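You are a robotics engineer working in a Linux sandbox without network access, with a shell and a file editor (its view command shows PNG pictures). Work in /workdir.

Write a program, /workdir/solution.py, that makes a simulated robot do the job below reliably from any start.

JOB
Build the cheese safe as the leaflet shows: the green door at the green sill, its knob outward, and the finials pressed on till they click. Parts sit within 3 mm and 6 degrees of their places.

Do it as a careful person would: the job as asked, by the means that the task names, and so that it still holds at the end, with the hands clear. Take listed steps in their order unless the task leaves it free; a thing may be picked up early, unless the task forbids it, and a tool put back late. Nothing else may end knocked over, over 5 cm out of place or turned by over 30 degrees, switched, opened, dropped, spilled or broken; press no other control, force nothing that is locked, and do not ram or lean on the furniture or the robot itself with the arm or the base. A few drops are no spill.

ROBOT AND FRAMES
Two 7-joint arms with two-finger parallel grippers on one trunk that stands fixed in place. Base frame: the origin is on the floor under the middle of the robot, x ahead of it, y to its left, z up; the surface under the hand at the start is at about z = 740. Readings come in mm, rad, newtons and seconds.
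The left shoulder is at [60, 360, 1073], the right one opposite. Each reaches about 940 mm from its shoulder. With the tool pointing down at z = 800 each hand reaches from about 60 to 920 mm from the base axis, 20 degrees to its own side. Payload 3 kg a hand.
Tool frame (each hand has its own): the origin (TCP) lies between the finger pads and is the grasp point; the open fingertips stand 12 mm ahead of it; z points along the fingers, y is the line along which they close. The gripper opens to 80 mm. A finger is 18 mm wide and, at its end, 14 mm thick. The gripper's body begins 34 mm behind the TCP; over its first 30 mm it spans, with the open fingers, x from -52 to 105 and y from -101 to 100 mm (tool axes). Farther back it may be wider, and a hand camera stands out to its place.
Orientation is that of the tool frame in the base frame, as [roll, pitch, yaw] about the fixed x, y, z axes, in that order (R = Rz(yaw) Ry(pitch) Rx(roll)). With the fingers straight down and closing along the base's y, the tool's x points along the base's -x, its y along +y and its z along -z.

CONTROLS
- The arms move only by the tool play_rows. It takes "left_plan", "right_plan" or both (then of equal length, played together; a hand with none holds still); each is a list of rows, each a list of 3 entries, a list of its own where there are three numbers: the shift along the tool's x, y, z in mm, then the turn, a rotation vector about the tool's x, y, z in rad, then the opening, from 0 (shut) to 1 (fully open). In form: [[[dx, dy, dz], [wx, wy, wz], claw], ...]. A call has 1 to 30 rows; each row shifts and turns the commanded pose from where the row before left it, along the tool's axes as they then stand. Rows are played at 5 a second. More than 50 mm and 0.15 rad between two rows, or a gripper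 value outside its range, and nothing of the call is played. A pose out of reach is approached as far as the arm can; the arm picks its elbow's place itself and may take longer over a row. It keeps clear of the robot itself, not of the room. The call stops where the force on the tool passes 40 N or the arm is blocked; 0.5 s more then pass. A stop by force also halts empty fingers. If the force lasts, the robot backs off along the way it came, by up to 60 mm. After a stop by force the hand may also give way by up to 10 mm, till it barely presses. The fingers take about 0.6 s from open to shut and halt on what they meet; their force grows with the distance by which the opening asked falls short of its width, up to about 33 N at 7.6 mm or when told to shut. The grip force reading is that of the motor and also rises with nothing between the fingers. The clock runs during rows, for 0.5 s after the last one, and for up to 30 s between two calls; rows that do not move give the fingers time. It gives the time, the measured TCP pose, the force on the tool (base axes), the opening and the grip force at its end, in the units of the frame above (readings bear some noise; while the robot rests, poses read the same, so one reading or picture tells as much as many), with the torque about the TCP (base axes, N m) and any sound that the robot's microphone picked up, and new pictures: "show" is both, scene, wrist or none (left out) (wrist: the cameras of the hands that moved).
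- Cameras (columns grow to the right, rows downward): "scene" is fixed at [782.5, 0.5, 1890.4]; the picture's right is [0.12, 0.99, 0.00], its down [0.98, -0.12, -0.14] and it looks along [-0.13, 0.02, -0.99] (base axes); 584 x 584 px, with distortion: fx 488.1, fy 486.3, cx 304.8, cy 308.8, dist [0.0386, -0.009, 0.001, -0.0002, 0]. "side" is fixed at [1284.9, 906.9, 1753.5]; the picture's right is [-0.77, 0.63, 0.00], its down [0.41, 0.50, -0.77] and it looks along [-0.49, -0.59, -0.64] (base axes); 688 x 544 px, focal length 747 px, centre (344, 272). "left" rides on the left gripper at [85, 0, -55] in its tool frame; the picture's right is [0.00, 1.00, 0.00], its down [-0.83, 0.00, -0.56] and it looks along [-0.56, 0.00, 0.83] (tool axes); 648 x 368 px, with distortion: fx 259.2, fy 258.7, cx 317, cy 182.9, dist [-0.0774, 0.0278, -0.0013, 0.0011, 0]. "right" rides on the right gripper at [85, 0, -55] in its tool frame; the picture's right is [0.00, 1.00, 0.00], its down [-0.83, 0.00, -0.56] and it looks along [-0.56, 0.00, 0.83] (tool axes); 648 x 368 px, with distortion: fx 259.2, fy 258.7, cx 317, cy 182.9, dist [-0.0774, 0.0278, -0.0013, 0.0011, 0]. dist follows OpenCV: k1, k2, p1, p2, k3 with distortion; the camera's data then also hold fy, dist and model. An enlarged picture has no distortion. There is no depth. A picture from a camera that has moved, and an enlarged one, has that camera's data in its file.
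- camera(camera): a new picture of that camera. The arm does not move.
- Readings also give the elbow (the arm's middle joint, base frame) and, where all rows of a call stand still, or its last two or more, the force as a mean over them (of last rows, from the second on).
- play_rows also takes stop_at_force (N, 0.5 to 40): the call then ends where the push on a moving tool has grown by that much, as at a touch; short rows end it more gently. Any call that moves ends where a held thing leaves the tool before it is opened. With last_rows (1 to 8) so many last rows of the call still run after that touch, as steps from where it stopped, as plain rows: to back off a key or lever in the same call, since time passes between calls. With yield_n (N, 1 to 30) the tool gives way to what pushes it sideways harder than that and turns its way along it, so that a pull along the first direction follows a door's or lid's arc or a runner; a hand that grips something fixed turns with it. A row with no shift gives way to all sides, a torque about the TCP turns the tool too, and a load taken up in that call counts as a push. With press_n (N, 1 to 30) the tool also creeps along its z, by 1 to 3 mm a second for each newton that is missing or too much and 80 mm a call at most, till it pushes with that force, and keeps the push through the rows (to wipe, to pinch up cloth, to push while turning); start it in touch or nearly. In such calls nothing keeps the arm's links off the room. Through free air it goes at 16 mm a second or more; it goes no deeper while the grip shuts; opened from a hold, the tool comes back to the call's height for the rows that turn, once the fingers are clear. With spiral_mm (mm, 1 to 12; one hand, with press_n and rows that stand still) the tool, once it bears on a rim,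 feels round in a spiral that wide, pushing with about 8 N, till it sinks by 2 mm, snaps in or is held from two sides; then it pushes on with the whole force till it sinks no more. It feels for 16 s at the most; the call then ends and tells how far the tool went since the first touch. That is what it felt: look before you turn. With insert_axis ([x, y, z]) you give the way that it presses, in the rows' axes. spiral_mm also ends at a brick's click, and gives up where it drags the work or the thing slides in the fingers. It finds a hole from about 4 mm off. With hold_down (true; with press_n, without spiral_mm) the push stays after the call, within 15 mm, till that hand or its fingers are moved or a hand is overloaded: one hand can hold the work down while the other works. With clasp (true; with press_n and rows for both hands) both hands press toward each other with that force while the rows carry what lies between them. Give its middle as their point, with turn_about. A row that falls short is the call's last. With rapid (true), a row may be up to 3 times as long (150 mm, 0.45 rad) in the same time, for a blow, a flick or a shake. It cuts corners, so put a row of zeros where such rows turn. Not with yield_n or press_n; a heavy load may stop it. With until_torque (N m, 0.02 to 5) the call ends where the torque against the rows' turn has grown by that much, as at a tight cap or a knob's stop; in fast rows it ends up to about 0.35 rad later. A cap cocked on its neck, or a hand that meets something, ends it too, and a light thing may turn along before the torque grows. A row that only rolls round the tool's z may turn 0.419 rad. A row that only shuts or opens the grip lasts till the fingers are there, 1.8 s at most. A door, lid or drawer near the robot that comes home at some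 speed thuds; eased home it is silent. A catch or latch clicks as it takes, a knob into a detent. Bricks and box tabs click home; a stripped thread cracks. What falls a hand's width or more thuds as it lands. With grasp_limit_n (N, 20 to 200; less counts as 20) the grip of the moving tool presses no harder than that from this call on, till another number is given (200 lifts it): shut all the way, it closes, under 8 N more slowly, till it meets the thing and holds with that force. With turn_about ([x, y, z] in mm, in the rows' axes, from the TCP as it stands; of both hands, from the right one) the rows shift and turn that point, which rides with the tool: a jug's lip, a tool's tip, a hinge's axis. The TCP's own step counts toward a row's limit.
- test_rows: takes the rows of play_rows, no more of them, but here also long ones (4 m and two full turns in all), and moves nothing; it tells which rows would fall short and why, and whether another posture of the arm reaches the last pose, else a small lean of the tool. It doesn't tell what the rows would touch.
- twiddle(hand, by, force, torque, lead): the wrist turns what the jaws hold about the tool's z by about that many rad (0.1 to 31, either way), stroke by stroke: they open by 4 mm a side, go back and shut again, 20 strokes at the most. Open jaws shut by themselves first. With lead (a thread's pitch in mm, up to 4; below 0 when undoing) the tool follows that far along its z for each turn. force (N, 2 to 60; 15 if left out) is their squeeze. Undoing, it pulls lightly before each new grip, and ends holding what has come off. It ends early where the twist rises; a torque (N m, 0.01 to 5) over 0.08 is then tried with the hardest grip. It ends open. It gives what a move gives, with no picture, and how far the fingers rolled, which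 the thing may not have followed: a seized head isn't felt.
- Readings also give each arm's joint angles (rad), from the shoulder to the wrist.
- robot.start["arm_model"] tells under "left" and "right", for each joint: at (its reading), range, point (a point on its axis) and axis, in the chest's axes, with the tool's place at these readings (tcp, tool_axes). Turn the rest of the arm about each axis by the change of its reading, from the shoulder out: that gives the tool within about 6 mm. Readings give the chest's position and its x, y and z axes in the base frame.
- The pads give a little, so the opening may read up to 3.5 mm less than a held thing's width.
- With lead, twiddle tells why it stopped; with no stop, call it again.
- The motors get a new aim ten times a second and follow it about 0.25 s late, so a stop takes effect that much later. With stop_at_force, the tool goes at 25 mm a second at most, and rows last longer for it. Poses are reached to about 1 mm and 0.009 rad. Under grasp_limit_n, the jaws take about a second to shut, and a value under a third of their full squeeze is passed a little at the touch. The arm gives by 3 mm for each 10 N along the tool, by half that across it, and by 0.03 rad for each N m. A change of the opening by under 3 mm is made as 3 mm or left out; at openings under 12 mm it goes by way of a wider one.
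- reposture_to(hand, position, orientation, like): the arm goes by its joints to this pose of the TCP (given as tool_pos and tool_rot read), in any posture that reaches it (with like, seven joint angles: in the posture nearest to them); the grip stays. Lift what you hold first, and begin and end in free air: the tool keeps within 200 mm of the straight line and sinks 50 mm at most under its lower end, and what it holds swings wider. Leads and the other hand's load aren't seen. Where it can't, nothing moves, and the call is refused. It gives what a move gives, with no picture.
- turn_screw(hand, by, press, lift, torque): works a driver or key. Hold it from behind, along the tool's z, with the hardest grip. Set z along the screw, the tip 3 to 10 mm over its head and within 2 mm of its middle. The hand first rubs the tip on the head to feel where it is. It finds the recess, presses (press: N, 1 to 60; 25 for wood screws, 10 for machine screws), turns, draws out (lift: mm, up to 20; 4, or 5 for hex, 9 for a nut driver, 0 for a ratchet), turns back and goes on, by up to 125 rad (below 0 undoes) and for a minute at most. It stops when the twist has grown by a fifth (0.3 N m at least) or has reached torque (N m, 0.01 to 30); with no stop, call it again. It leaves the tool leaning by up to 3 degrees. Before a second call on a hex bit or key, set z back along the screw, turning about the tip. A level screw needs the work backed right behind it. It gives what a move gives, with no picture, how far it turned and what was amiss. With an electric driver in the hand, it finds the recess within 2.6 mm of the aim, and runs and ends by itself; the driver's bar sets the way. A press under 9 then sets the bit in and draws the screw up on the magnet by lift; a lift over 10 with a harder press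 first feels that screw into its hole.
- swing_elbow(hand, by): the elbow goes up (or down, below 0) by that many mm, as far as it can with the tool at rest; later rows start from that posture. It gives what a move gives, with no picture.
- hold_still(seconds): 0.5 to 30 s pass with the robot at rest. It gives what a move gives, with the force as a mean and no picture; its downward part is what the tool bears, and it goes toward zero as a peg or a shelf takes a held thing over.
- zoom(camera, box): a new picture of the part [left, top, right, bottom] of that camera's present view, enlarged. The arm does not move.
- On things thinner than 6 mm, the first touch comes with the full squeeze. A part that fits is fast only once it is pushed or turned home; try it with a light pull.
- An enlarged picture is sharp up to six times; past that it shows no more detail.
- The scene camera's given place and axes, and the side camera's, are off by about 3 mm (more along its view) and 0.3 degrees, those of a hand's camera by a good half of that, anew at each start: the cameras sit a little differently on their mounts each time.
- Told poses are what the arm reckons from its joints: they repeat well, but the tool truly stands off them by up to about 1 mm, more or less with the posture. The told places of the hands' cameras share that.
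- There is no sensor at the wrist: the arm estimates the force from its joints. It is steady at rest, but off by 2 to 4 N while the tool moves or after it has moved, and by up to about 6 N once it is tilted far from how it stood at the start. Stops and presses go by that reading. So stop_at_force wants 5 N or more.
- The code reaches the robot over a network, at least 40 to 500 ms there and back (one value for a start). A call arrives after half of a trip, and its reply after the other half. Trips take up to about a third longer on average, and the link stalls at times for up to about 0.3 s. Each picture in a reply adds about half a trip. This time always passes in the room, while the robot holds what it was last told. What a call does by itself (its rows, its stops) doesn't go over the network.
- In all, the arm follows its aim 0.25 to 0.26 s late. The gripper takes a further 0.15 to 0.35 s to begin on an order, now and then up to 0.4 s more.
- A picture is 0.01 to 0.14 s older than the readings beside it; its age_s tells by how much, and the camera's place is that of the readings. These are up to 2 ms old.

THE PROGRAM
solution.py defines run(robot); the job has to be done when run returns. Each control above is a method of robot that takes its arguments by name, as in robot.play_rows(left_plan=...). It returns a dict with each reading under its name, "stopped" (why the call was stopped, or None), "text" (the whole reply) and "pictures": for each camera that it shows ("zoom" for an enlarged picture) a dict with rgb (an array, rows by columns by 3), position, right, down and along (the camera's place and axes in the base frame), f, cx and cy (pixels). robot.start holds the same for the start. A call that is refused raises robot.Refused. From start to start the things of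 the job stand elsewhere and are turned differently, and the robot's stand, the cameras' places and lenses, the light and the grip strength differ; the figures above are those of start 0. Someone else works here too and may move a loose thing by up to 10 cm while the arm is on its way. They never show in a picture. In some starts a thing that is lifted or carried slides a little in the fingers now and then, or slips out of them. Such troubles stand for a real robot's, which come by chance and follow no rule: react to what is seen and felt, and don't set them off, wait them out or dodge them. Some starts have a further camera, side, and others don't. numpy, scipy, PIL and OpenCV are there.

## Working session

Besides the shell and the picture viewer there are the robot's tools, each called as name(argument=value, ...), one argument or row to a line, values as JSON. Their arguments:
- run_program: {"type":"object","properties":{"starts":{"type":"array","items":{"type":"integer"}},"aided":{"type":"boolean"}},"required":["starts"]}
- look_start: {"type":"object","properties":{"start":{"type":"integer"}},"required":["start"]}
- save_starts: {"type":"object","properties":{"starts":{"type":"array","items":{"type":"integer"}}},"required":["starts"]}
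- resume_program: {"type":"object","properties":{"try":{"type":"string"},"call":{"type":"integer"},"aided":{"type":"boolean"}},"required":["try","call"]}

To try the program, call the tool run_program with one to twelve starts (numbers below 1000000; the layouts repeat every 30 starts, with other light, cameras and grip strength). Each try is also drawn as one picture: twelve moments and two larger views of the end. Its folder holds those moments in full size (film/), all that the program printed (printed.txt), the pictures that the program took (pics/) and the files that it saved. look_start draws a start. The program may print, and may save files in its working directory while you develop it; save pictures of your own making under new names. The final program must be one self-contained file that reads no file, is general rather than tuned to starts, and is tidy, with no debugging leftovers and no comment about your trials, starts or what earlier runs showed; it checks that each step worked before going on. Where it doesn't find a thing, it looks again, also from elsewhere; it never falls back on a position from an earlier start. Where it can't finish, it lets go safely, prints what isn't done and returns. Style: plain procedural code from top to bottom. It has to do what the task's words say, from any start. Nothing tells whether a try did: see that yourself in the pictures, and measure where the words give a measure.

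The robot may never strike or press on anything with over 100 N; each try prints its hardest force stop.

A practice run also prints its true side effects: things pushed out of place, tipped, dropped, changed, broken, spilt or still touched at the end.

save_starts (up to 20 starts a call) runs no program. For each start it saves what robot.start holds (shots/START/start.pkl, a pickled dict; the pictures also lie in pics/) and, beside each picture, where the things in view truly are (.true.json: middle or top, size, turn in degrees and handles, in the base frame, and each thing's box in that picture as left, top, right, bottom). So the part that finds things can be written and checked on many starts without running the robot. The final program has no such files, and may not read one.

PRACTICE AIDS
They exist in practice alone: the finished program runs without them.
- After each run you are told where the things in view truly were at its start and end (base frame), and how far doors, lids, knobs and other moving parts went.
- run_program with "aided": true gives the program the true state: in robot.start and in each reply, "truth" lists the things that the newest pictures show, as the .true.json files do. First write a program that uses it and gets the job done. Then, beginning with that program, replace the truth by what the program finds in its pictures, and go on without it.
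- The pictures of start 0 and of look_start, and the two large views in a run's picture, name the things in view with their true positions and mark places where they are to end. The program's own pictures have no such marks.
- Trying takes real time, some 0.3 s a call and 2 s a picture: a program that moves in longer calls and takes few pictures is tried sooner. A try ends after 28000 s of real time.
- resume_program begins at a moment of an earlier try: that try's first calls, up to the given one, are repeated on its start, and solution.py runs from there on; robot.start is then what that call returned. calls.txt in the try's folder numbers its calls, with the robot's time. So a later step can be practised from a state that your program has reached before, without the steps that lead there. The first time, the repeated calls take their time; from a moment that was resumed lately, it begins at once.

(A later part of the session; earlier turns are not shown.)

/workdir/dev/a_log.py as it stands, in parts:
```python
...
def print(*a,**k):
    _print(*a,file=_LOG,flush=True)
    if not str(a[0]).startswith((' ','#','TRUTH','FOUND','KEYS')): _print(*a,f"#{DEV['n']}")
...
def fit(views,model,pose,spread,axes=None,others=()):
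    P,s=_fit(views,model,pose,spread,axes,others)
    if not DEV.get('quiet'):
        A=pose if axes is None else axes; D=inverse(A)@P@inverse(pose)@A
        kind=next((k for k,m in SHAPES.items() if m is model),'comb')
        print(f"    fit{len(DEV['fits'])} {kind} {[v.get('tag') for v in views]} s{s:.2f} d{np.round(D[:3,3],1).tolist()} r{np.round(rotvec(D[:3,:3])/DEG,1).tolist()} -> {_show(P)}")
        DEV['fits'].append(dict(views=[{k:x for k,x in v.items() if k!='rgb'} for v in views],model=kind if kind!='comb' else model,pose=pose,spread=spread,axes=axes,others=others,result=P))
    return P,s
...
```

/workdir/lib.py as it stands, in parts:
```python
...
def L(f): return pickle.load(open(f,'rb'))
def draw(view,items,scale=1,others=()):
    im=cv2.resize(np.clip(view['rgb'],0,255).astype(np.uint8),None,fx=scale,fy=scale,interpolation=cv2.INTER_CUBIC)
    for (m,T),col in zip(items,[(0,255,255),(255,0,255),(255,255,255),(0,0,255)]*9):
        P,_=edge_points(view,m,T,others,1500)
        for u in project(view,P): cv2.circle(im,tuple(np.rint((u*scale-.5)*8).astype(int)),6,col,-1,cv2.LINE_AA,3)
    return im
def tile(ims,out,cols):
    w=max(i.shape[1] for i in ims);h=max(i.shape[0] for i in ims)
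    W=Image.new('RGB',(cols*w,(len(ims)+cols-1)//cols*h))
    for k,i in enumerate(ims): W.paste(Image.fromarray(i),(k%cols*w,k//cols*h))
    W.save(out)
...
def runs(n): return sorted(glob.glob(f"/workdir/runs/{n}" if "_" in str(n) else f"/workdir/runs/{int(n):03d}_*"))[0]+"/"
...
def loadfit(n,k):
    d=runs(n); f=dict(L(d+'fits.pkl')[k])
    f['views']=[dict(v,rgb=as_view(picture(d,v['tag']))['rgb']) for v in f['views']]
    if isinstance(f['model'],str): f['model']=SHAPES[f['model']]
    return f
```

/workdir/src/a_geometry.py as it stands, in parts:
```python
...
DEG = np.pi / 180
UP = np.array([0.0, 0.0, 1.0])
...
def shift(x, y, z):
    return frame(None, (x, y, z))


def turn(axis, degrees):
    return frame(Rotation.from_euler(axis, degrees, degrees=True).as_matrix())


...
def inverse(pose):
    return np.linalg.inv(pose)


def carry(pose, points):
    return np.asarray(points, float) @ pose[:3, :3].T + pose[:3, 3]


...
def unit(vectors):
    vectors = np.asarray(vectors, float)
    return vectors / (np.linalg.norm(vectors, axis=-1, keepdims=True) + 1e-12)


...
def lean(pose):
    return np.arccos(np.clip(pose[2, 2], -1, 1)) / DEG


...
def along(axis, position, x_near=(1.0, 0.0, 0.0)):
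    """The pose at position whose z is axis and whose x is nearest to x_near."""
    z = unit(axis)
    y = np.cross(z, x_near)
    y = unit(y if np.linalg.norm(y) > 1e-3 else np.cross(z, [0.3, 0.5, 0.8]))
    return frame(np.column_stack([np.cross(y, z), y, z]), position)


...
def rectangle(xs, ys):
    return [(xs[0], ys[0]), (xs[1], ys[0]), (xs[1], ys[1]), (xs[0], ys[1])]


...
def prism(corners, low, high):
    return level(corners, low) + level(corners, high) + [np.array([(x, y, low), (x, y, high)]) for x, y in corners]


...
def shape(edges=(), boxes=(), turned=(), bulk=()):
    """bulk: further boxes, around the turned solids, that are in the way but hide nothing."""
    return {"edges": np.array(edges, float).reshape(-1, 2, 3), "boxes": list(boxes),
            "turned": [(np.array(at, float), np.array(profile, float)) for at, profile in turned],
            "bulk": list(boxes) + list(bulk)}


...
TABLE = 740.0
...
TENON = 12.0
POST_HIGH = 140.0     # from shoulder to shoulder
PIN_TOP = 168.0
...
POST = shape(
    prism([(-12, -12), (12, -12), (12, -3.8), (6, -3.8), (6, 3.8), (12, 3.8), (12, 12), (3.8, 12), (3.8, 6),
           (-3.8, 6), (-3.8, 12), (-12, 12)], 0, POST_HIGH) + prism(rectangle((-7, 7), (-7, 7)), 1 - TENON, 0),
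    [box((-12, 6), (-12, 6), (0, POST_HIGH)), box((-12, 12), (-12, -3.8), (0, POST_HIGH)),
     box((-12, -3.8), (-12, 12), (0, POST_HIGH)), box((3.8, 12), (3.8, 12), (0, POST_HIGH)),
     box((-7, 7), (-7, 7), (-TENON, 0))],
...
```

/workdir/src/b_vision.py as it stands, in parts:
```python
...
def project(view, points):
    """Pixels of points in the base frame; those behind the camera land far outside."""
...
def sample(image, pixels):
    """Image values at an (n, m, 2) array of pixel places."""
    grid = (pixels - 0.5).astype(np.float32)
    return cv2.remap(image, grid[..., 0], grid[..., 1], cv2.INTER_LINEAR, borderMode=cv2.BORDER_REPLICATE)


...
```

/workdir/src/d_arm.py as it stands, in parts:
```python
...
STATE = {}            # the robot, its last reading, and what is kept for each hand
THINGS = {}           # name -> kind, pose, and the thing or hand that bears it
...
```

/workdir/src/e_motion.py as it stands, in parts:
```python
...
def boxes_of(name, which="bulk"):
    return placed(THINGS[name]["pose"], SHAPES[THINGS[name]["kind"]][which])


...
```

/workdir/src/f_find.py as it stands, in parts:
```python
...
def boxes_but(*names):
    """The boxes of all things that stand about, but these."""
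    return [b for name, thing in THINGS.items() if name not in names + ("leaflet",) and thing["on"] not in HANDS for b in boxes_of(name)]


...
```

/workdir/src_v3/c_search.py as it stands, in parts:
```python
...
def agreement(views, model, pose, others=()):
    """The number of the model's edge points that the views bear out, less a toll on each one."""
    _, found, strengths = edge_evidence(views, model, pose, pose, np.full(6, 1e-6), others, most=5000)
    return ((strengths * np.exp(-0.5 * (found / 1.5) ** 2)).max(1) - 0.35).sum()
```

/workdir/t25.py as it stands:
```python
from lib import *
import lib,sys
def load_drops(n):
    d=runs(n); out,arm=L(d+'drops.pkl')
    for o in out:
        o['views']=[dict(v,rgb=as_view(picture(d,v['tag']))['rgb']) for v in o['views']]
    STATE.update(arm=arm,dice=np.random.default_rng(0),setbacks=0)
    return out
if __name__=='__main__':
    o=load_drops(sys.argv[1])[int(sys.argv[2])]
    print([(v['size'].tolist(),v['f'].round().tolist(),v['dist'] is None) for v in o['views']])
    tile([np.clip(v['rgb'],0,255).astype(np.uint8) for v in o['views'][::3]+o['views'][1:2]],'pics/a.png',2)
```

View /workdir/pics/a.png

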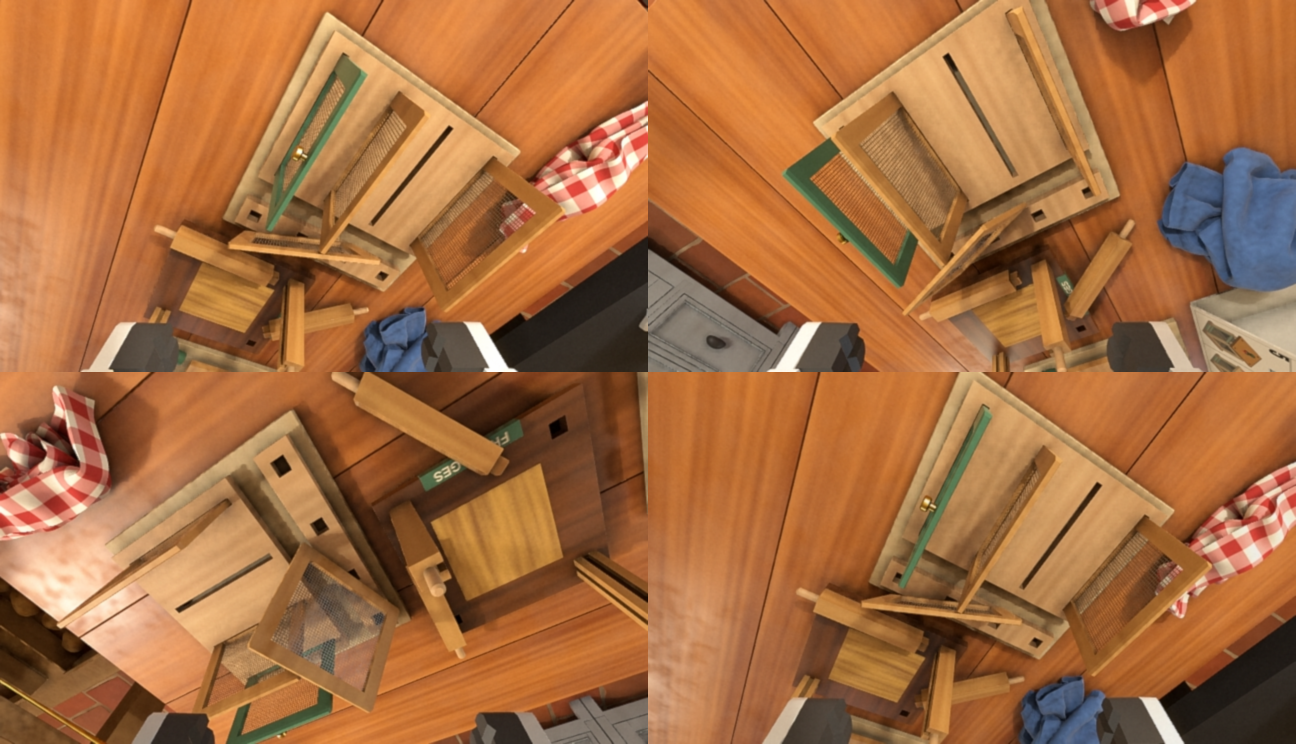

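```bash
cd /workdir && cat > t26.py <<'E'
from t25 import *
def detail(view):
    rgb=np.log(view['rgb']+12); return rgb-cv2.GaussianBlur(rgb,(0,0),4)
def rays_of(view,pixels):
    return np.dstack([(pixels-view['c'])/view['f'],np.ones(pixels.shape[:2])])@view['pose'][:3,:3].T
def surface_points(views,debug=False):
    first=views[0]; eye=first['pose'][:3,3]
    pixels=np.dstack(np.meshgrid(*(np.arange(n)+.5 for n in first['size'])))
    rays=rays_of(first,pixels); rays/= -np.minimum(rays[...,2:],-0.05)
    corners=np.array([[100,100],[-100,100],[-100,-100],[100,-100]])+first['size']//2
    heights=np.arange(TABLE-9,TABLE+230,3.)
    details=[detail(v) for v in views]; costs=[]
    for z in heights:
        pts=eye+rays[corners[:,1],corners[:,0]]*(eye[2]-z); cost=0
        for v,dd in zip(views[1:],details[1:]):
            H=cv2.getPerspectiveTransform(corners.astype(np.float32),(project(v,pts)-.5).astype(np.float32))
            w=cv2.warpPerspective(dd,H,tuple(first['size'].tolist()),flags=cv2.INTER_LINEAR|cv2.WARP_INVERSE_MAP)
            cost=cost+cv2.GaussianBlur(((w-details[0])**2).sum(-1)+1e-4,(0,0),2)/cv2.GaussianBlur((w**2+details[0]**2).sum(-1)+1e-4,(0,0),2)
        costs.append(cost/2)
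    costs=np.array(costs); best=costs.argmin(0); least=costs.min(0)
    rival=np.where(np.abs(np.arange(len(heights))[:,None,None]-best)>4,costs,9).min(0)
    good=(least<.35)&(least<.6*rival)
    P=eye+rays*(eye[2]-heights[best])[...,None]
    if debug: return P,good,least
    return P[good]
if __name__=='__main__':
    o=load_drops(sys.argv[1])[int(sys.argv[2])]; ims=[]
    for k in (0,6):
        t=time.time(); P,good,least=surface_points(o['views'][k:k+3],True); print(time.time()-t)
        im=cv2.applyColorMap(np.clip((P[...,2]-730)*2,0,255).astype(np.uint8),cv2.COLORMAP_TURBO)[...,::-1].copy(); im[~good]=0
        ims+=[np.clip(o['views'][k]['rgb'],0,255).astype(np.uint8),im]
    tile(ims,'pics/a.png',2)
E
python t26.py 024_start2 3
```

```text
2.5535526275634766
2.28267765045166
```

View /workdir/pics/a.png

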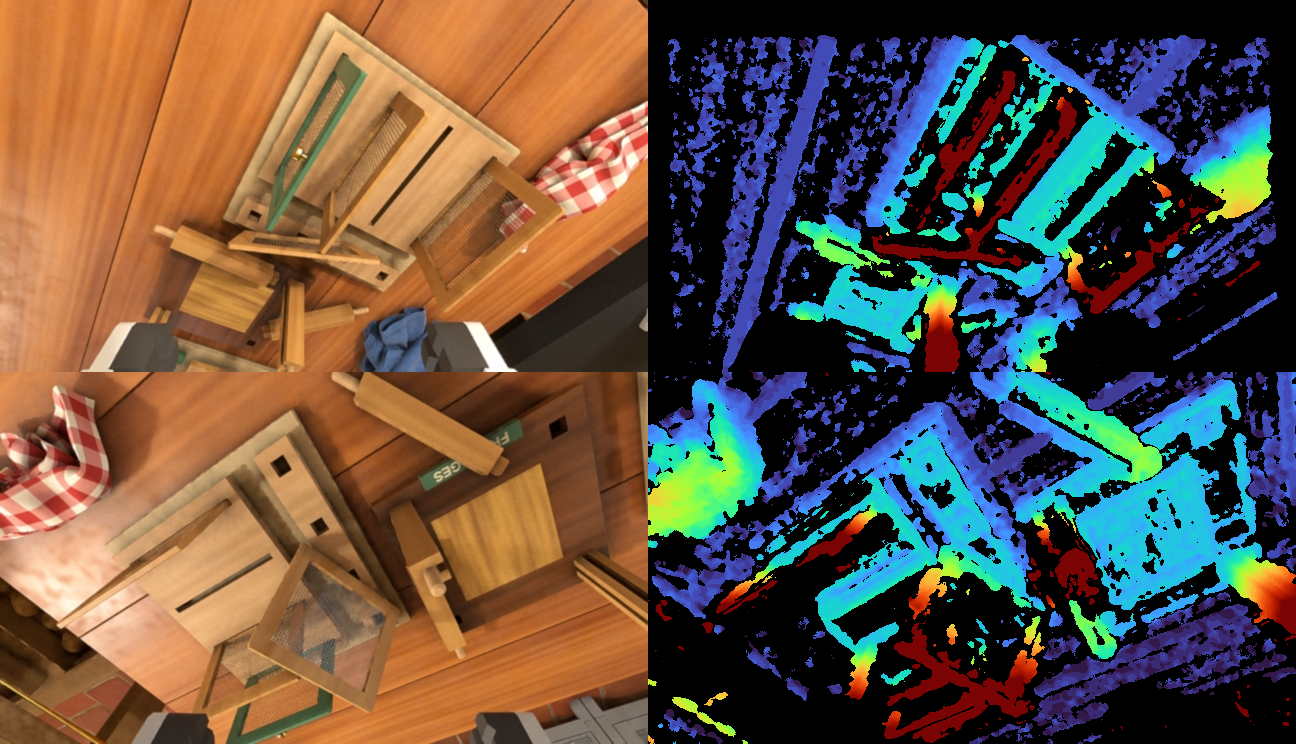

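```bash
cd /workdir && cat > t27.py <<'E'
from t25 import *
import os
def surface_points(views):
    """Points on the wood that the first view shows, found by matching it with views from close by."""
    first, eye = views[0], views[0]["pose"][:3, 3]
    pixels = np.dstack(np.meshgrid(*(np.arange(n) + 0.5 for n in first["size"])))
    rays = np.dstack([(pixels - first["c"]) / first["f"], np.ones(pixels.shape[:2])]) @ first["pose"][:3, :3].T
    rays /= np.maximum(-rays[..., 2:], 0.05)
    details = [np.log(view["rgb"] + 12) - cv2.GaussianBlur(np.log(view["rgb"] + 12), (0, 0), 4) for view in views]
    heights = np.arange(TABLE - 9, TABLE + 230, 3)
    costs = np.zeros((len(heights),) + pixels.shape[:2], np.float32)
    for cost, z in zip(costs, heights):
        for view, detail in zip(views[1:], details[1:]):
            moved = sample(detail, project(view, eye + rays * (eye[2] - z)))
            miss, total = (cv2.GaussianBlur(a.sum(-1) + 1e-4, (0, 0), 2) for a in ((moved - details[0]) ** 2, moved ** 2 + details[0] ** 2))
            cost += miss / total / (len(views) - 1)
    best = costs.argmin(0)
    rival = np.where(np.abs(np.arange(len(heights))[:, None, None] - best) > 4, costs, 9).min(0)
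    sure = costs.min(0) < np.minimum(0.35, 0.6 * rival)
    return (eye + rays * (eye[2] - heights[best])[..., None])[sure], first['rgb'][sure]
if __name__=='__main__':
  for n in sys.argv[1:]:
    res=[]
    for o in load_drops(n):
        t=time.time(); res.append([surface_points(o['views'][k:k+3]) for k in (0,3,6)]); print(time.time()-t,flush=True)
    pickle.dump([[(a.astype(np.float32),b) for a,b in r] for r in res],open(runs(n)+'clouds.pkl','wb'))
E
(python t27.py 024_start1 024_start2 & python t27.py 024_start4 024_start7; wait)
```

```text
11.823041915893555
12.047472953796387
11.124730825424194
11.533649444580078
11.365540981292725
11.000756978988647
10.95809817314148
10.910224914550781
10.881484508514404
10.999494791030884
11.198322296142578
10.569588661193848
10.973105430603027
10.975034475326538
10.648952960968018
10.847296714782715
```

```bash
cd /workdir && cat > t28.py <<'E'
from t25 import *
def unexplained(points, boxes):
    points = np.unique(np.rint(points[points[:, 2] > TABLE + 10] / 4), axis=0) * 4
    for pose, half in boxes:
        points = points[(np.abs(carry(inverse(pose), points)) > half + [9, 9, 7]).any(1)]
    return points
def bars_in(points, count):
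    """The middles and directions of post-sized bars among the points, the best filled first."""
    ends = points[STATE["dice"].integers(len(points), size=(20000, 2))]
    ends = ends[np.abs(np.linalg.norm(ends[:, 1] - ends[:, 0], axis=1) - 95) < 45][:1500]
    bars = []
    for a, b in ends:
        middle, way = (a + b) / 2, unit(b - a)
        for _ in range(2):
            run = (points - middle) @ way
            off = np.linalg.norm(points - middle - np.outer(run, way), axis=1)
            within = (off < 18) & (np.abs(run) < 100)
            middle = points[within].mean(0)
            way = np.linalg.eigh(np.cov(points[within].T))[1][:, 2]
        filled = np.bincount((run[within] // 10 + 10).astype(int))
        score = np.sqrt(filled).sum() - np.sqrt(np.bincount((run[(off > 24) & (off < 36) & (np.abs(run) < 100)] // 10 + 10).astype(int))).sum()
        bars.append((score, middle + way * (np.percentile((points[within]-middle)@way, [2, 98]).mean()), way))
    best = []
    for score, middle, way in sorted(bars, key=lambda bar: -bar[0]):
        if len(best) < count and all(np.linalg.norm(middle - m) > 35 or abs(way @ w) < 0.95 for _,m, w in best):
            best.append((score,middle, way))
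    return best
def truths(o):
    known=[carry(t['pose'],[0,0,78]) for t in o['things'].values() if t['kind']=='post']
    return [x for x in o['truth'] if x['name'].endswith('post') and all(np.linalg.norm(k-x['centre'])>10 for k in known)]
if __name__=='__main__':
  for n in sys.argv[1:]:
    for o,c in zip(load_drops(n),L(runs(n)+'clouds.pkl')):
        THINGS.clear(); THINGS.update(o['things']); t=time.time()
        P=unexplained(np.vstack([a for a,b in c]),boxes_but()+boxes_of('leaflet'))
        P=P[np.linalg.norm((P-o['where'])[:,:2],axis=1)<300]
        B=bars_in(P,5); T=truths(o)
        print(n,o['kind'],len(P),round(time.time()-t,1),[(x['centre'],x['tilt'],x['yaw']) for x in T])
        for s,m,w in B:
            d=min(((m-x['centre']) for x in T),key=np.linalg.norm)
            print('    ',round(s),m.round(),'tilt',round(np.arccos(abs(w[2]))/DEG),'yaw',round(np.arctan2(w[1],w[0])/DEG%180),*(('OK',d.round()) if np.linalg.norm(d)<45 else ()))
E
python t28.py 024_start1 024_start2 024_start4 024_start7
```

```text
024_start1 post 9843 1.8 [([567.0, -279.0, 856.0], 0, 4.0)]
     96 [ 572. -281.  862.] tilt 3 yaw 160 OK [ 5. -2.  6.]
     49 [ 457. -128.  762.] tilt 87 yaw 119
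     41 [ 391. -202.  778.] tilt 74 yaw 146
     37 [ 456. -176.  787.] tilt 64 yaw 94
     34 [ 423. -185.  797.] tilt 59 yaw 60
024_start1 post 4316 1.1 [([751.0, -147.0, 776.0], 90, -131.0), ([567.0, -279.0, 856.0], 0, 4.0)]
     104 [ 754. -150.  783.] tilt 89 yaw 98 OK [ 3. -3.  7.]
     98 [ 573. -277.  860.] tilt 3 yaw 20 OK [6. 2. 4.]
     70 [ 685. -331.  763.] tilt 90 yaw 0
     70 [ 480. -194.  761.] tilt 89 yaw 80
     46 [ 757. -193.  783.] tilt 84 yaw 92
024_start1 panel 11700 2.0 [([751.0, -147.0, 776.0], 90, -30.0), ([567.0, -279.0, 856.0], 0, 4.0)]
     103 [ 573. -280.  862.] tilt 5 yaw 171 OK [ 6. -1.  6.]
     88 [ 746. -150.  787.] tilt 87 yaw 103 OK [-5. -3. 11.]
     72 [705. -63. 782.] tilt 83 yaw 127
     68 [ 692. -128.  790.] tilt 89 yaw 48
     66 [ 725. -109.  787.] tilt 88 yaw 114
024_start2 post 6846 1.5 [([685.0, -71.0, 854.0], 0, 12.0)]
     96 [681. -72. 856.] tilt 3 yaw 74 OK [-4. -1.  2.]
     53 [869. -11. 756.] tilt 90 yaw 92
     37 [429. -34. 799.] tilt 58 yaw 61
     33 [444. -46. 766.] tilt 89 yaw 42
     32 [471.  -4. 765.] tilt 89 yaw 106
024_start2 post 9591 1.9 [([792.0, -71.0, 776.0], 90, 85.0), ([599.0, -12.0, 765.0], 101, 123.0)]
     118 [788. -70. 783.] tilt 89 yaw 180 OK [-4.  1.  7.]
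     90 [606. -13. 774.] tilt 81 yaw 33 OK [ 7. -1.  9.]
     67 [519. -60. 762.] tilt 85 yaw 27
     65 [567. -31. 769.] tilt 80 yaw 26 OK [-32. -19.   4.]
     55 [714. -73. 780.] tilt 81 yaw 13
024_start2 post 8612 1.7 [([792.0, -71.0, 776.0], 90, 85.0), ([599.0, -12.0, 765.0], 101, 123.0), ([670.0, -61.0, 842.0], 0, 0.0)]
     103 [606.  -8. 774.] tilt 80 yaw 35 OK [7. 4. 9.]
     96 [798. -72. 782.] tilt 88 yaw 1 OK [ 6. -1.  6.]
     84 [763. -66. 784.] tilt 90 yaw 175 OK [-29.   5.   8.]
     76 [674. -67. 850.] tilt 3 yaw 132 OK [ 4. -6.  8.]
     73 [533. -47. 764.] tilt 86 yaw 25
024_start2 panel 9363 1.7 [([792.0, -71.0, 776.0], 90, 85.0), ([599.0, -12.0, 765.0], 101, 123.0), ([670.0, -61.0, 842.0], 0, 0.0)]
     104 [796. -72. 785.] tilt 87 yaw 2 OK [ 4. -1.  9.]
     102 [601.  -9. 774.] tilt 79 yaw 34 OK [2. 3. 9.]
     94 [754. -72. 785.] tilt 90 yaw 1 OK [-38.  -1.   9.]
     84 [669. -68. 848.] tilt 5 yaw 50 OK [-1. -7.  6.]
     72 [540. -44. 764.] tilt 87 yaw 24
024_start4 post 4141 1.1 [([624.0, -51.0, 854.0], 0, 157.0)]
     114 [621. -54. 860.] tilt 1 yaw 66 OK [-3. -3.  6.]
     58 [ 355. -109.  791.] tilt 62 yaw 102
     43 [ 363. -111.  766.] tilt 90 yaw 100
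     39 [571.  79. 764.] tilt 90 yaw 4
     33 [ 379. -136.  761.] tilt 88 yaw 81
024_start4 post 5365 1.2 [([624.0, -51.0, 854.0], 0, 157.0), ([604.0, -187.0, 830.0], 0, -180.0)]
     113 [ 600. -189.  836.] tilt 2 yaw 131 OK [-4. -2.  6.]
     113 [622. -57. 858.] tilt 4 yaw 65 OK [-2. -6.  4.]
     52 [ 374. -107.  763.] tilt 88 yaw 103
     43 [ 342. -124.  788.] tilt 69 yaw 72
     42 [ 378. -156.  761.] tilt 88 yaw 75
024_start4 post 11091 2.0 [([624.0, -51.0, 854.0], 0, 157.0), ([604.0, -187.0, 830.0], 0, -180.0), ([459.0, -189.0, 830.0], 0, 2.0)]
     99 [ 461. -187.  836.] tilt 1 yaw 29 OK [2. 2. 6.]
     89 [ 599. -180.  836.] tilt 4 yaw 167 OK [-5.  7.  6.]
     72 [614. -50. 846.] tilt 2 yaw 106 OK [-10.   1.  -8.]
     46 [356. -81. 762.] tilt 87 yaw 122
     41 [268. -25. 759.] tilt 89 yaw 11
024_start4 panel 11704 2.0 [([624.0, -51.0, 854.0], 0, 157.0), ([604.0, -187.0, 830.0], 0, -180.0), ([459.0, -189.0, 830.0], 0, 2.0)]
     105 [ 604. -193.  837.] tilt 2 yaw 70 OK [-0. -6.  7.]
     103 [ 463. -194.  838.] tilt 3 yaw 168 OK [ 4. -5.  8.]
     91 [623. -53. 860.] tilt 5 yaw 18 OK [-1. -2.  6.]
     74 [510. -68. 844.] tilt 3 yaw 69
     53 [512.  -0. 782.] tilt 86 yaw 88
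024_start7 post 7498 1.5 [([499.0, -289.0, 778.0], 88, 6.0)]
     98 [ 501. -286.  787.] tilt 89 yaw 99 OK [2. 3. 9.]
     58 [ 352. -436.  766.] tilt 80 yaw 161
     45 [ 375. -206.  763.] tilt 89 yaw 71
     41 [ 503. -251.  785.] tilt 87 yaw 100 OK [ 4. 38.  7.]
     41 [ 334. -108.  760.] tilt 89 yaw 145
024_start7 post 3807 1.0 [([647.0, -132.0, 776.0], 90, 2.0), ([499.0, -289.0, 778.0], 88, 6.0)]
     127 [ 647. -130.  785.] tilt 89 yaw 90 OK [-0.  2.  9.]
     105 [ 501. -278.  787.] tilt 88 yaw 97 OK [ 2. 11.  9.]
     76 [ 646. -189.  784.] tilt 85 yaw 88
     55 [ 506. -315.  788.] tilt 88 yaw 99 OK [  7. -26.  10.]
     47 [ 648. -447.  823.] tilt 86 yaw 98
024_start7 post 11005 2.0 [([647.0, -132.0, 776.0], 90, 2.0), ([499.0, -289.0, 778.0], 88, 6.0), ([414.0, -144.0, 752.0], 90, -153.0)]
     100 [ 498. -283.  786.] tilt 88 yaw 95 OK [-1.  6.  8.]
     88 [ 413. -147.  761.] tilt 89 yaw 115 OK [-1. -3.  9.]
     70 [ 643. -150.  787.] tilt 89 yaw 96 OK [ -4. -18.  11.]
     60 [ 471. -234.  773.] tilt 80 yaw 126
     58 [ 445. -202.  770.] tilt 80 yaw 127
024_start7 post 10372 2.0 [([647.0, -132.0, 776.0], 90, 2.0), ([512.0, -195.0, 854.0], 0, 177.0), ([499.0, -289.0, 778.0], 88, 6.0), ([414.0, -144.0, 752.0], 90, -153.0)]
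     117 [ 647. -134.  784.] tilt 90 yaw 91 OK [-0. -2.  8.]
     90 [ 502. -288.  786.] tilt 90 yaw 94 OK [3. 1. 8.]
     87 [ 512. -199.  857.] tilt 6 yaw 169 OK [ 0. -4.  3.]
     75 [ 415. -144.  761.] tilt 89 yaw 116 OK [1. 0. 9.]
     74 [647. -83. 781.] tilt 83 yaw 93
024_start7 panel 8807 1.7 [([647.0, -132.0, 776.0], 90, 2.0), ([512.0, -195.0, 854.0], 0, 177.0), ([499.0, -289.0, 778.0], 88, 6.0), ([414.0, -144.0, 752.0], 90, -154.0)]
     105 [ 644. -132.  784.] tilt 89 yaw 93 OK [-3.  0.  8.]
     98 [ 502. -292.  785.] tilt 89 yaw 93 OK [ 3. -3.  7.]
     94 [ 511. -200.  854.] tilt 1 yaw 30 OK [-1. -5.  0.]
     86 [ 434. -130.  765.] tilt 87 yaw 93 OK [20. 14. 13.]
     64 [ 506. -250.  782.] tilt 87 yaw 86 OK [ 7. 39.  4.]
```

```bash
cd /workdir && cat > t29.py <<'E'
from t28 import *
POST_MIDDLE=np.array([0,0,78.])
def post_at(views, middle, way, others):
    starts = [along(sign * way, middle - 7 * UP, UP) @ turn("z", roll) for sign in (1, -1) for roll in (0, 30, 60)]
    fits = [fit(views, POST, start @ shift(*-POST_MIDDLE), (8, 8, 16, 5, 5, 17), start, others) for start in starts]
    pose=max(fits,key=lambda f:f[1])[0]
    f2=[fit(views, POST, pose@turn('z',a), (3,3,6, 2, 2, 6), pose@shift(*POST_MIDDLE), others) for a in (0,90,180,270)]
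    return fits,f2
if __name__=='__main__':
  for n in sys.argv[1:]:
    for o,c in zip(load_drops(n),L(runs(n)+'clouds.pkl')):
        if o['kind']!='post': continue
        THINGS.clear(); THINGS.update(o['things']); t=time.time()
        P=unexplained(np.vstack([a for a,b in c]),boxes_but()+boxes_of('leaflet'))
        P=P[np.linalg.norm((P-o['where'])[:,:2],axis=1)<300]
        B=bars_in(P,5); T=truths(o)
        print(n,[(x['centre'],x['tilt']) for x in T])
        for s,m,w in B[:len(T)+1]:
            t=time.time(); f,f2=post_at(o['views'][::3],m,w,boxes_but()); p,su=max(f2,key=lambda f:f[1])
            c=carry(p,POST_MIDDLE); d=min(((c-x['centre']) for x in T),key=np.linalg.norm)
            print('    ',round(s),[round(x[1],2) for x in f],[round(x[1],2) for x in f2],'lean',round(lean(p)),'xz,yz',p[2,:2].round(2),*(('OK',d.round(1)) if np.linalg.norm(d)<45 else ()),round(time.time()-t))
E
(python t29.py 024_start1 024_start2 > /tmp/a & python t29.py 024_start4 024_start7 >/tmp/b; wait; cat /tmp/a /tmp/b)
```

```text
024_start1 [([567.0, -279.0, 856.0], 0)]
     96 [0.27, 0.19, 0.24, 0.44, 0.54, 0.34] [0.53, 0.51, 0.44, 0.48] lean 0 xz,yz [0. 0.] OK [ 0.1  0.2 -0.2] 2
     49 [0.2, 0.14, 0.17, 0.18, 0.18, 0.22] [0.22, 0.24, 0.2, 0.19] lean 88 xz,yz [-0.84 -0.54] 1
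024_start1 [([751.0, -147.0, 776.0], 90), ([567.0, -279.0, 856.0], 0)]
     104 [0.37, 0.18, 0.36, 0.38, 0.29, 0.37] [0.38, 0.38, 0.39, 0.32] lean 90 xz,yz [-1.    0.01] OK [  2.5 -16.3   0. ] 2
     98 [0.42, 0.26, 0.42, 0.21, 0.25, 0.16] [0.43, 0.4, 0.44, 0.47] lean 0 xz,yz [-0. -0.] OK [ 0.4 -0.9 -0.2] 1
     70 [0.08, 0.13, 0.1, 0.05, 0.1, 0.04] [0.1, 0.1, 0.08, 0.1] lean 90 xz,yz [-0.3  -0.95] 1
024_start2 [([685.0, -71.0, 854.0], 0)]
     96 [0.34, 0.49, 0.34, 0.21, 0.18, 0.25] [0.49, 0.57, 0.5, 0.4] lean 0 xz,yz [-0.  0.] OK [-0.2  0.8 -0.9] 2
     53 [0.07, 0.07, 0.08, 0.06, 0.02, 0.04] [0.06, 0.06, 0.05, 0.05] lean 91 xz,yz [ 0.52 -0.85] 1
024_start2 [([792.0, -71.0, 776.0], 90), ([599.0, -12.0, 765.0], 101)]
     118 [0.31, 0.28, 0.39, 0.26, 0.24, 0.29] [0.38, 0.36, 0.27, 0.27] lean 88 xz,yz [ 0.31 -0.95] OK [-16.    4.1  -1.5] 1
     90 [0.42, 0.29, 0.34, 0.3, 0.28, 0.32] [0.42, 0.53, 0.46, 0.35] lean 102 xz,yz [-0.15 -0.97] OK [-1.2  0.5 -0.6] 1
     67 [0.18, 0.16, 0.2, 0.1, 0.11, 0.1] [0.21, 0.18, 0.16, 0.18] lean 96 xz,yz [ 0.2  -0.97] 1
024_start2 [([792.0, -71.0, 776.0], 90), ([599.0, -12.0, 765.0], 101), ([670.0, -61.0, 842.0], 0)]
     103 [0.3, 0.31, 0.27, 0.28, 0.28, 0.19] [0.31, 0.24, 0.22, 0.31] lean 101 xz,yz [0.77 0.6 ] OK [-4.9  5.6 -1.1] 1
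     96 [0.16, 0.1, 0.14, 0.24, 0.25, 0.42] [0.44, 0.48, 0.36, 0.3] lean 90 xz,yz [-1.   -0.03] OK [ 0.1 -0.3 -0.4] 1
     84 [0.27, 0.16, 0.25, 0.19, 0.17, 0.21] [0.24, 0.35, 0.32, 0.21] lean 89 xz,yz [-0.01 -1.  ] OK [-15.7  -0.1  -0.5] 1
     76 [0.3, 0.5, 0.51, 0.16, 0.15, 0.19] [0.54, 0.41, 0.38, 0.44] lean 0 xz,yz [-0.  0.] OK [-0.8  0.2 -0.6] 1
024_start4 [([624.0, -51.0, 854.0], 0)]
     114 [0.34, 0.28, 0.27, 0.45, 0.21, 0.26] [0.42, 0.39, 0.37, 0.4] lean 180 xz,yz [0. 0.] OK [  0.2  -1.8 -16.2] 1
     58 [0.18, 0.18, 0.18, 0.14, 0.18, 0.14] [0.16, 0.22, 0.16, 0.17] lean 63 xz,yz [-0.76 -0.47] 1
024_start4 [([624.0, -51.0, 854.0], 0), ([604.0, -187.0, 830.0], 0)]
     113 [0.31, 0.47, 0.32, 0.22, 0.3, 0.25] [0.45, 0.42, 0.44, 0.45] lean 0 xz,yz [-0. -0.] OK [ 0.2 -1.   0.3] 1
     113 [0.47, 0.25, 0.29, 0.38, 0.34, 0.28] [0.48, 0.45, 0.35, 0.37] lean 179 xz,yz [0.01 0.01] OK [ -0.9  -2.  -16.6] 1
     52 [0.19, 0.14, 0.25, 0.2, 0.16, 0.18] [0.25, 0.21, 0.23, 0.24] lean 96 xz,yz [ 0.38 -0.92] 1
024_start4 [([624.0, -51.0, 854.0], 0), ([604.0, -187.0, 830.0], 0), ([459.0, -189.0, 830.0], 0)]
     99 [0.25, 0.46, 0.2, 0.49, 0.36, 0.56] [0.58, 0.6, 0.54, 0.49] lean 0 xz,yz [-0. -0.] OK [ 0.2  0.4 -0.2] 1
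     89 [0.57, 0.57, 0.29, 0.24, 0.18, 0.24] [0.57, 0.55, 0.47, 0.51] lean 0 xz,yz [-0.    0.01] OK [ 0.7  0.8 -0.2] 1
     72 [0.21, 0.23, 0.22, 0.16, 0.29, 0.21] [0.51, 0.49, 0.42, 0.46] lean 180 xz,yz [ 0.01 -0.  ] OK [  0.    0.3 -16.8] 1
     46 [0.16, 0.13, 0.15, 0.13, 0.14, 0.11] [0.16, 0.16, 0.15, 0.14] lean 92 xz,yz [1.   0.07] 1
024_start7 [([499.0, -289.0, 778.0], 88)]
     98 [0.22, 0.34, 0.21, 0.46, 0.38, 0.38] [0.46, 0.45, 0.44, 0.45] lean 89 xz,yz [ 1.   -0.01] OK [-0.2 -0.2 -0.4] 1
     58 [0.13, 0.24, 0.18, 0.22, 0.25, 0.22] [0.25, 0.21, 0.22, 0.22] lean 78 xz,yz [ 0.85 -0.48] 1
024_start7 [([647.0, -132.0, 776.0], 90), ([499.0, -289.0, 778.0], 88)]
     127 [0.26, 0.26, 0.28, 0.49, 0.32, 0.39] [0.49, 0.62, 0.61, 0.42] lean 90 xz,yz [ 0. -1.] OK [-1.1  0.3 -0.3] 1
     105 [0.48, 0.37, 0.37, 0.54, 0.41, 0.31] [0.54, 0.51, 0.52, 0.55] lean 88 xz,yz [-0.02  1.  ] OK [-0.3 -0.1  0.4] 1
     76 [0.28, 0.15, 0.22, 0.14, 0.17, 0.2] [0.27, 0.34, 0.33, 0.3] lean 92 xz,yz [-0.16 -0.99] 1
024_start7 [([647.0, -132.0, 776.0], 90), ([499.0, -289.0, 778.0], 88), ([414.0, -144.0, 752.0], 90)]
     100 [0.39, 0.25, 0.25, 0.33, 0.33, 0.28] [0.39, 0.38, 0.36, 0.37] lean 92 xz,yz [ 1.   -0.01] OK [-1.9 13.8 -0.2] 1
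     88 [0.36, 0.32, 0.41, 0.22, 0.29, 0.23] [0.44, 0.44, 0.4, 0.36] lean 90 xz,yz [-1.   -0.03] OK [ 0.7 -2.   0.2] 1
     70 [0.4, 0.14, 0.35, 0.2, 0.21, 0.33] [0.38, 0.5, 0.51, 0.35] lean 91 xz,yz [-1.   -0.04] OK [ 0.3 -1.3 -0.3] 1
     60 [0.14, 0.14, 0.11, 0.19, 0.21, 0.2] [0.2, 0.19, 0.19, 0.19] lean 78 xz,yz [ 0.83 -0.52] 1
024_start7 [([647.0, -132.0, 776.0], 90), ([512.0, -195.0, 854.0], 0), ([499.0, -289.0, 778.0], 88), ([414.0, -144.0, 752.0], 90)]
     117 [0.45, 0.26, 0.42, 0.31, 0.27, 0.32] [0.45, 0.61, 0.56, 0.43] lean 90 xz,yz [ 0.02 -1.  ] OK [-0.6  0.9 -0.8] 1
     90 [0.47, 0.45, 0.33, 0.45, 0.38, 0.36] [0.48, 0.48, 0.43, 0.44] lean 92 xz,yz [-0.01 -1.  ] OK [-1.9 15.9 -0.3] 1
     87 [0.21, 0.24, 0.22, 0.18, 0.22, 0.25] [0.45, 0.43, 0.4, 0.42] lean 180 xz,yz [0. 0.] OK [ -1.   -0.3 -16. ] 1
     75 [0.37, 0.34, 0.39, 0.27, 0.3, 0.27] [0.38, 0.45, 0.35, 0.31] lean 90 xz,yz [-0.99 -0.15] OK [1.2 0.1 1.1] 1
     74 [0.23, 0.21, 0.23, 0.11, 0.17, 0.15] [0.24, 0.25, 0.25, 0.17] lean 91 xz,yz [-1.   -0.02] OK [-1.7 41.4 -1.6] 1
```

```bash
cd /workdir && cat > t29.py <<'E'
from t28 import *
POST_MIDDLE=np.array([0,0,70.])
POST_ENDS=shape(prism(rectangle((-7, 7), (-7, 7)), 1 - TENON, -2)[:4]+prism(rectangle((-7, 7), (-7, 7)), 1 - TENON, -2)[8:],POST['boxes'],[((0, 0, 0), [(5, POST_HIGH+4), (5, PIN_TOP - 3), (3, PIN_TOP)])])
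FLIP=shift(0,0,140)@turn('x',180)
def post_at(views, middle, way, others):
    starts = [along(sign * way, middle - 7 * UP, UP) @ turn("z", roll) for sign in (1, -1) for roll in (0, 30, 60)]
    fits = [fit(views, POST, start @ shift(0,0,-78), (8, 8, 16, 5, 5, 17), start, others) for start in starts]
    pose=max(fits,key=lambda f:f[1])[0]
    ag=[agreement(views,POST_ENDS,pose@f,others) for f in (np.eye(4),FLIP)]
    if ag[1]>ag[0]: pose=pose@FLIP
    f2=[fit(views, POST, pose@turn('z',a), (3,3,6, 2, 2, 6), pose@shift(*POST_MIDDLE), others) for a in (0,90,180,270)]
    return ag,f2
if __name__=='__main__':
  for n in sys.argv[1:]:
    for o,c in zip(load_drops(n),L(runs(n)+'clouds.pkl')):
        if o['kind']!='post': continue
        THINGS.clear(); THINGS.update(o['things']); t=time.time()
        P=unexplained(np.vstack([a for a,b in c]),boxes_but()+boxes_of('leaflet'))
        P=P[np.linalg.norm((P-o['where'])[:,:2],axis=1)<300]
        B=bars_in(P,5); T=truths(o)
        for s,m,w in B[:len(T)]:
            t=time.time(); f,f2=post_at(o['views'],m,w,boxes_but()); p,su=max(f2,key=lambda f:f[1])
            c=carry(p,[0,0,78]); d=min(((c-x['centre']) for x in T),key=np.linalg.norm)
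            print('    ',round(s),np.round(f),[round(x[1],2) for x in f2],'lean',round(lean(p)),*(('OK',d.round(1)) if np.linalg.norm(d)<45 else ()),round(time.time()-t))
E
(python t29.py 024_start1 024_start2 > /tmp/a & python t29.py 024_start4 024_start7 >/tmp/b; wait; cat /tmp/a /tmp/b)
```

```text
     96 [ 54. -12.] [0.5, 0.48, 0.41, 0.46] lean 0 OK [ 0.2  0.1 -0.1] 3
     104 [ 73. -35.] [0.37, 0.49, 0.49, 0.39] lean 90 OK [-0.1 -0.2  0.1] 3
     98 [ 42. -19.] [0.45, 0.42, 0.45, 0.47] lean 0 OK [ 0.4 -0.8 -0.3] 3
     96 [102. -21.] [0.49, 0.57, 0.5, 0.4] lean 0 OK [-0.2  0.7 -1. ] 3
     118 [-40. -42.] [0.37, 0.35, 0.25, 0.26] lean 88 OK [-15.7   4.   -1.9] 4
     90 [ 56. -43.] [0.41, 0.53, 0.44, 0.35] lean 101 OK [-0.9  0.5 -0.7] 2
     103 [ 51. -49.] [0.39, 0.45, 0.41, 0.32] lean 101 OK [-1.1  0.8 -1.3] 4
     96 [ 54. -71.] [0.33, 0.36, 0.23, 0.23] lean 90 OK [ 0.1 -0.2 -0.1] 4
     84 [-72. -45.] [0.18, 0.2, 0.29, 0.34] lean 91 OK [ 0.4  2.2 -1.2] 3
     114 [-19.  25.] [0.36, 0.34, 0.37, 0.4] lean 0 OK [-0.4 -1.1  0. ] 3
     113 [ 60. -29.] [0.46, 0.38, 0.37, 0.44] lean 0 OK [ 0.2 -1.   0.3] 3
     113 [-10.  15.] [0.4, 0.37, 0.42, 0.47] lean 1 OK [-0.5 -1.7 -0.2] 3
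     99 [130. -40.] [0.55, 0.59, 0.52, 0.47] lean 0 OK [ 0.3  0.4 -0.3] 3
     89 [ 70. -40.] [0.53, 0.52, 0.45, 0.49] lean 0 OK [ 0.6  1.1 -0.2] 3
     72 [-9. -2.] [0.52, 0.48, 0.48, 0.51] lean 0 OK [ 0.1  0.2 -0.7] 3
     98 [ 41. -35.] [0.42, 0.41, 0.41, 0.43] lean 89 OK [-0.  -0.5 -0.3] 2
     127 [ 91. -20.] [0.49, 0.6, 0.59, 0.43] lean 90 OK [-1.1  0.2 -0.4] 5
     105 [ 40. -17.] [0.53, 0.5, 0.52, 0.55] lean 88 OK [ 0.1 -0.1  0.5] 2
     100 [ -3. -31.] [0.39, 0.33, 0.38, 0.35] lean 89 OK [2.2 0.1 2. ] 3
     88 [  7. -36.] [0.49, 0.48, 0.42, 0.37] lean 90 OK [ 0.8 -1.9  0.2] 3
     70 [-11.   1.] [0.25, 0.23, 0.33, 0.33] lean 89 OK [-2.5 -1.   3.3] 2
     117 [ 80. -19.] [0.44, 0.59, 0.57, 0.41] lean 90 OK [-0.7  1.  -1. ] 2
     90 [-21.  37.] [0.45, 0.43, 0.46, 0.47] lean 88 OK [-0.3  0.3 -0.2] 2
     87 [ 26. -10.] [0.46, 0.53, 0.55, 0.52] lean 0 OK [-0.9 -0.4 -0.1] 2
     75 [ 38. -36.] [0.43, 0.48, 0.36, 0.34] lean 90 OK [1.2 0.1 1.1] 2
```

```bash
cd /workdir && cat > t30.py <<'E'
from lib import *
import sys
ims=[]
for a in sys.argv[2:]:
    n,k=a.split(':'); f=loadfit(n,int(k))
    for v in f['views'][-1:]: ims.append(draw(v,[(f['model'],f['result'])],float(sys.argv[1]),f['others']))
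tile(ims,'pics/a.png',2)
E
grep -h "panel" runs/018_start5/log.txt | cut -c1-150 | head -12; python t30.py 1 021_start6:6 021_start6:10 021_start6:9
```

```text
#123 t227 plan panel 1: left c0.7 to 0 tilt 0/0 yaw -90/-2 q[1.2, 0.4, -0.2, 1.6, 0.1, 1.2, -0.6] w6
    fit20 panel [23] s0.76 d[-0.4, -0.3, 1.2] r[-0.0, -0.0, 0.2] -> [466.1, -284.6, 752.7] y0.2 l0.0
    fit21 panel [24] s0.79 d[0.2, -0.1, -0.4] r[0.1, -0.0, -0.2] -> [625.1, 108.6, 944.6] y-91.6 l0.0
#143 t268 plan panel 2: right c0.6 to 2 tilt 0/0 yaw 90/178 q[0.1, -0.2, 0.1, 2.3, 0.0, 1.0, -1.5] w6
    fit23 panel [25] s0.56 d[-1.7, -0.5, 1.2] r[0.0, -0.0, -0.2] -> [534.9, -284.7, 752.6] y-0.2 l0.0
    fit24 panel [26] s0.78 d[0.7, -0.4, -0.9] r[0.1, -0.5, 0.1] -> [620.6, -53.2, 945.7] y88.2 l0.3
#161 t302 plan panel 3: right c0.4 to 1 tilt 0/0 yaw 90/88 q[0.1, 0.0, 0.0, 2.1, -0.0, 1.1, -1.5] w6
    fit26 panel [27] s0.59 d[-1.6, -0.3, 1.5] r[0.0, -0.0, -0.2] -> [604.9, -284.5, 753.0] y-0.1 l0.0
    fit27 panel [28] s0.70 d[0.9, 0.3, 1.1] r[0.1, 0.9, 0.1] -> [542.4, 29.0, 943.8] y-2.5 l0.9
      true#174 post [546, 112, 842] -92 t1; panel [627, 108, 833] 178 t1
      true#193 post [546, 113, 842] -92 t2; post [706, 109, 843] 178 t3; panel [627, 111, 833] 179 t3
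      true#194 panel [620, -53, 833] 178
```

View /workdir/pics/a.png

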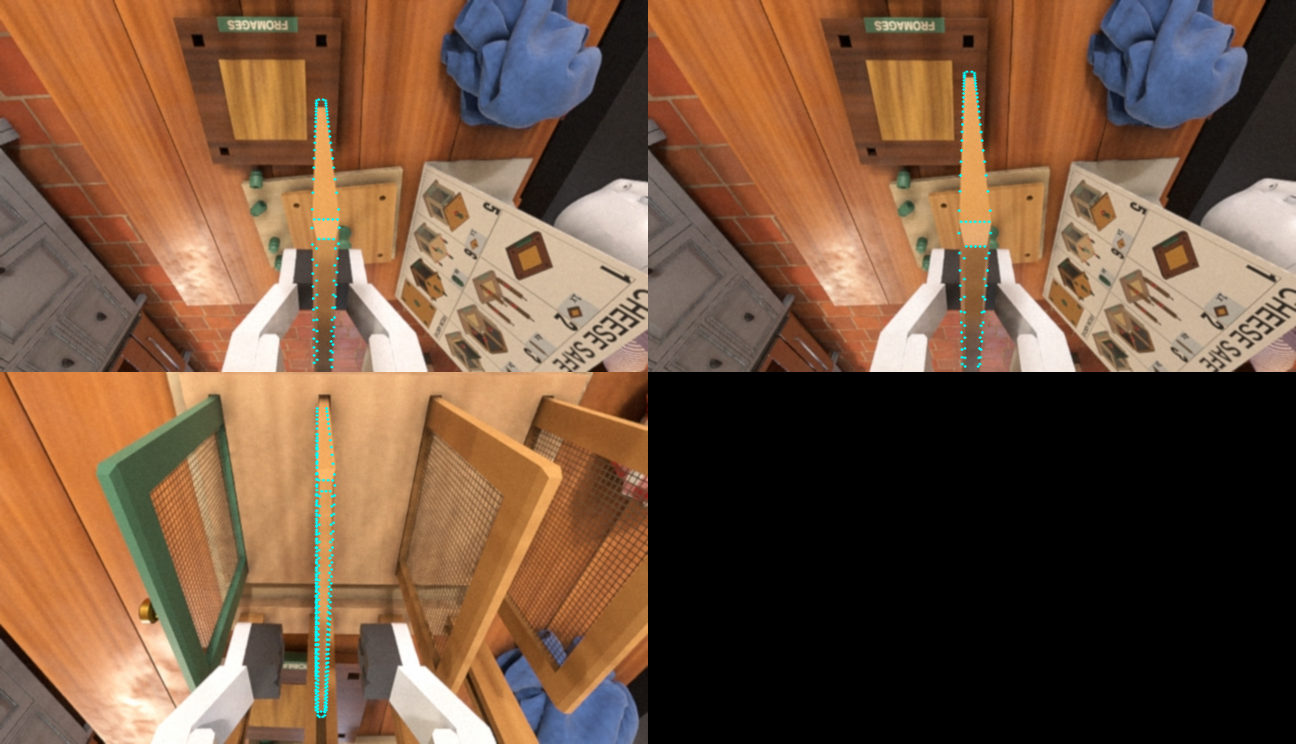

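```bash
cd /workdir && python - <<'E'
from lib import *
f=loadfit('021_start6',9); v=f['views'][0]
a=cv2.resize(np.clip(v['rgb'][60:150,80:170],0,255).astype(np.uint8),None,fx=4,fy=4,interpolation=cv2.INTER_CUBIC)
b=cv2.resize(np.clip(v['rgb'][70:160,290:380],0,255).astype(np.uint8),None,fx=4,fy=4,interpolation=cv2.INTER_CUBIC)
ims=[a,b]
for k in (21,27):
    f=loadfit('018_start5',k); v=f['views'][0]; im=draw(v,[(f['model'],f['result'])],1,f['others']); print(im.shape)
    ims.append(im[:360,150:510])
tile(ims,'pics/a.png',4)
E
```

```text
(372, 648, 3)
(372, 648, 3)
```

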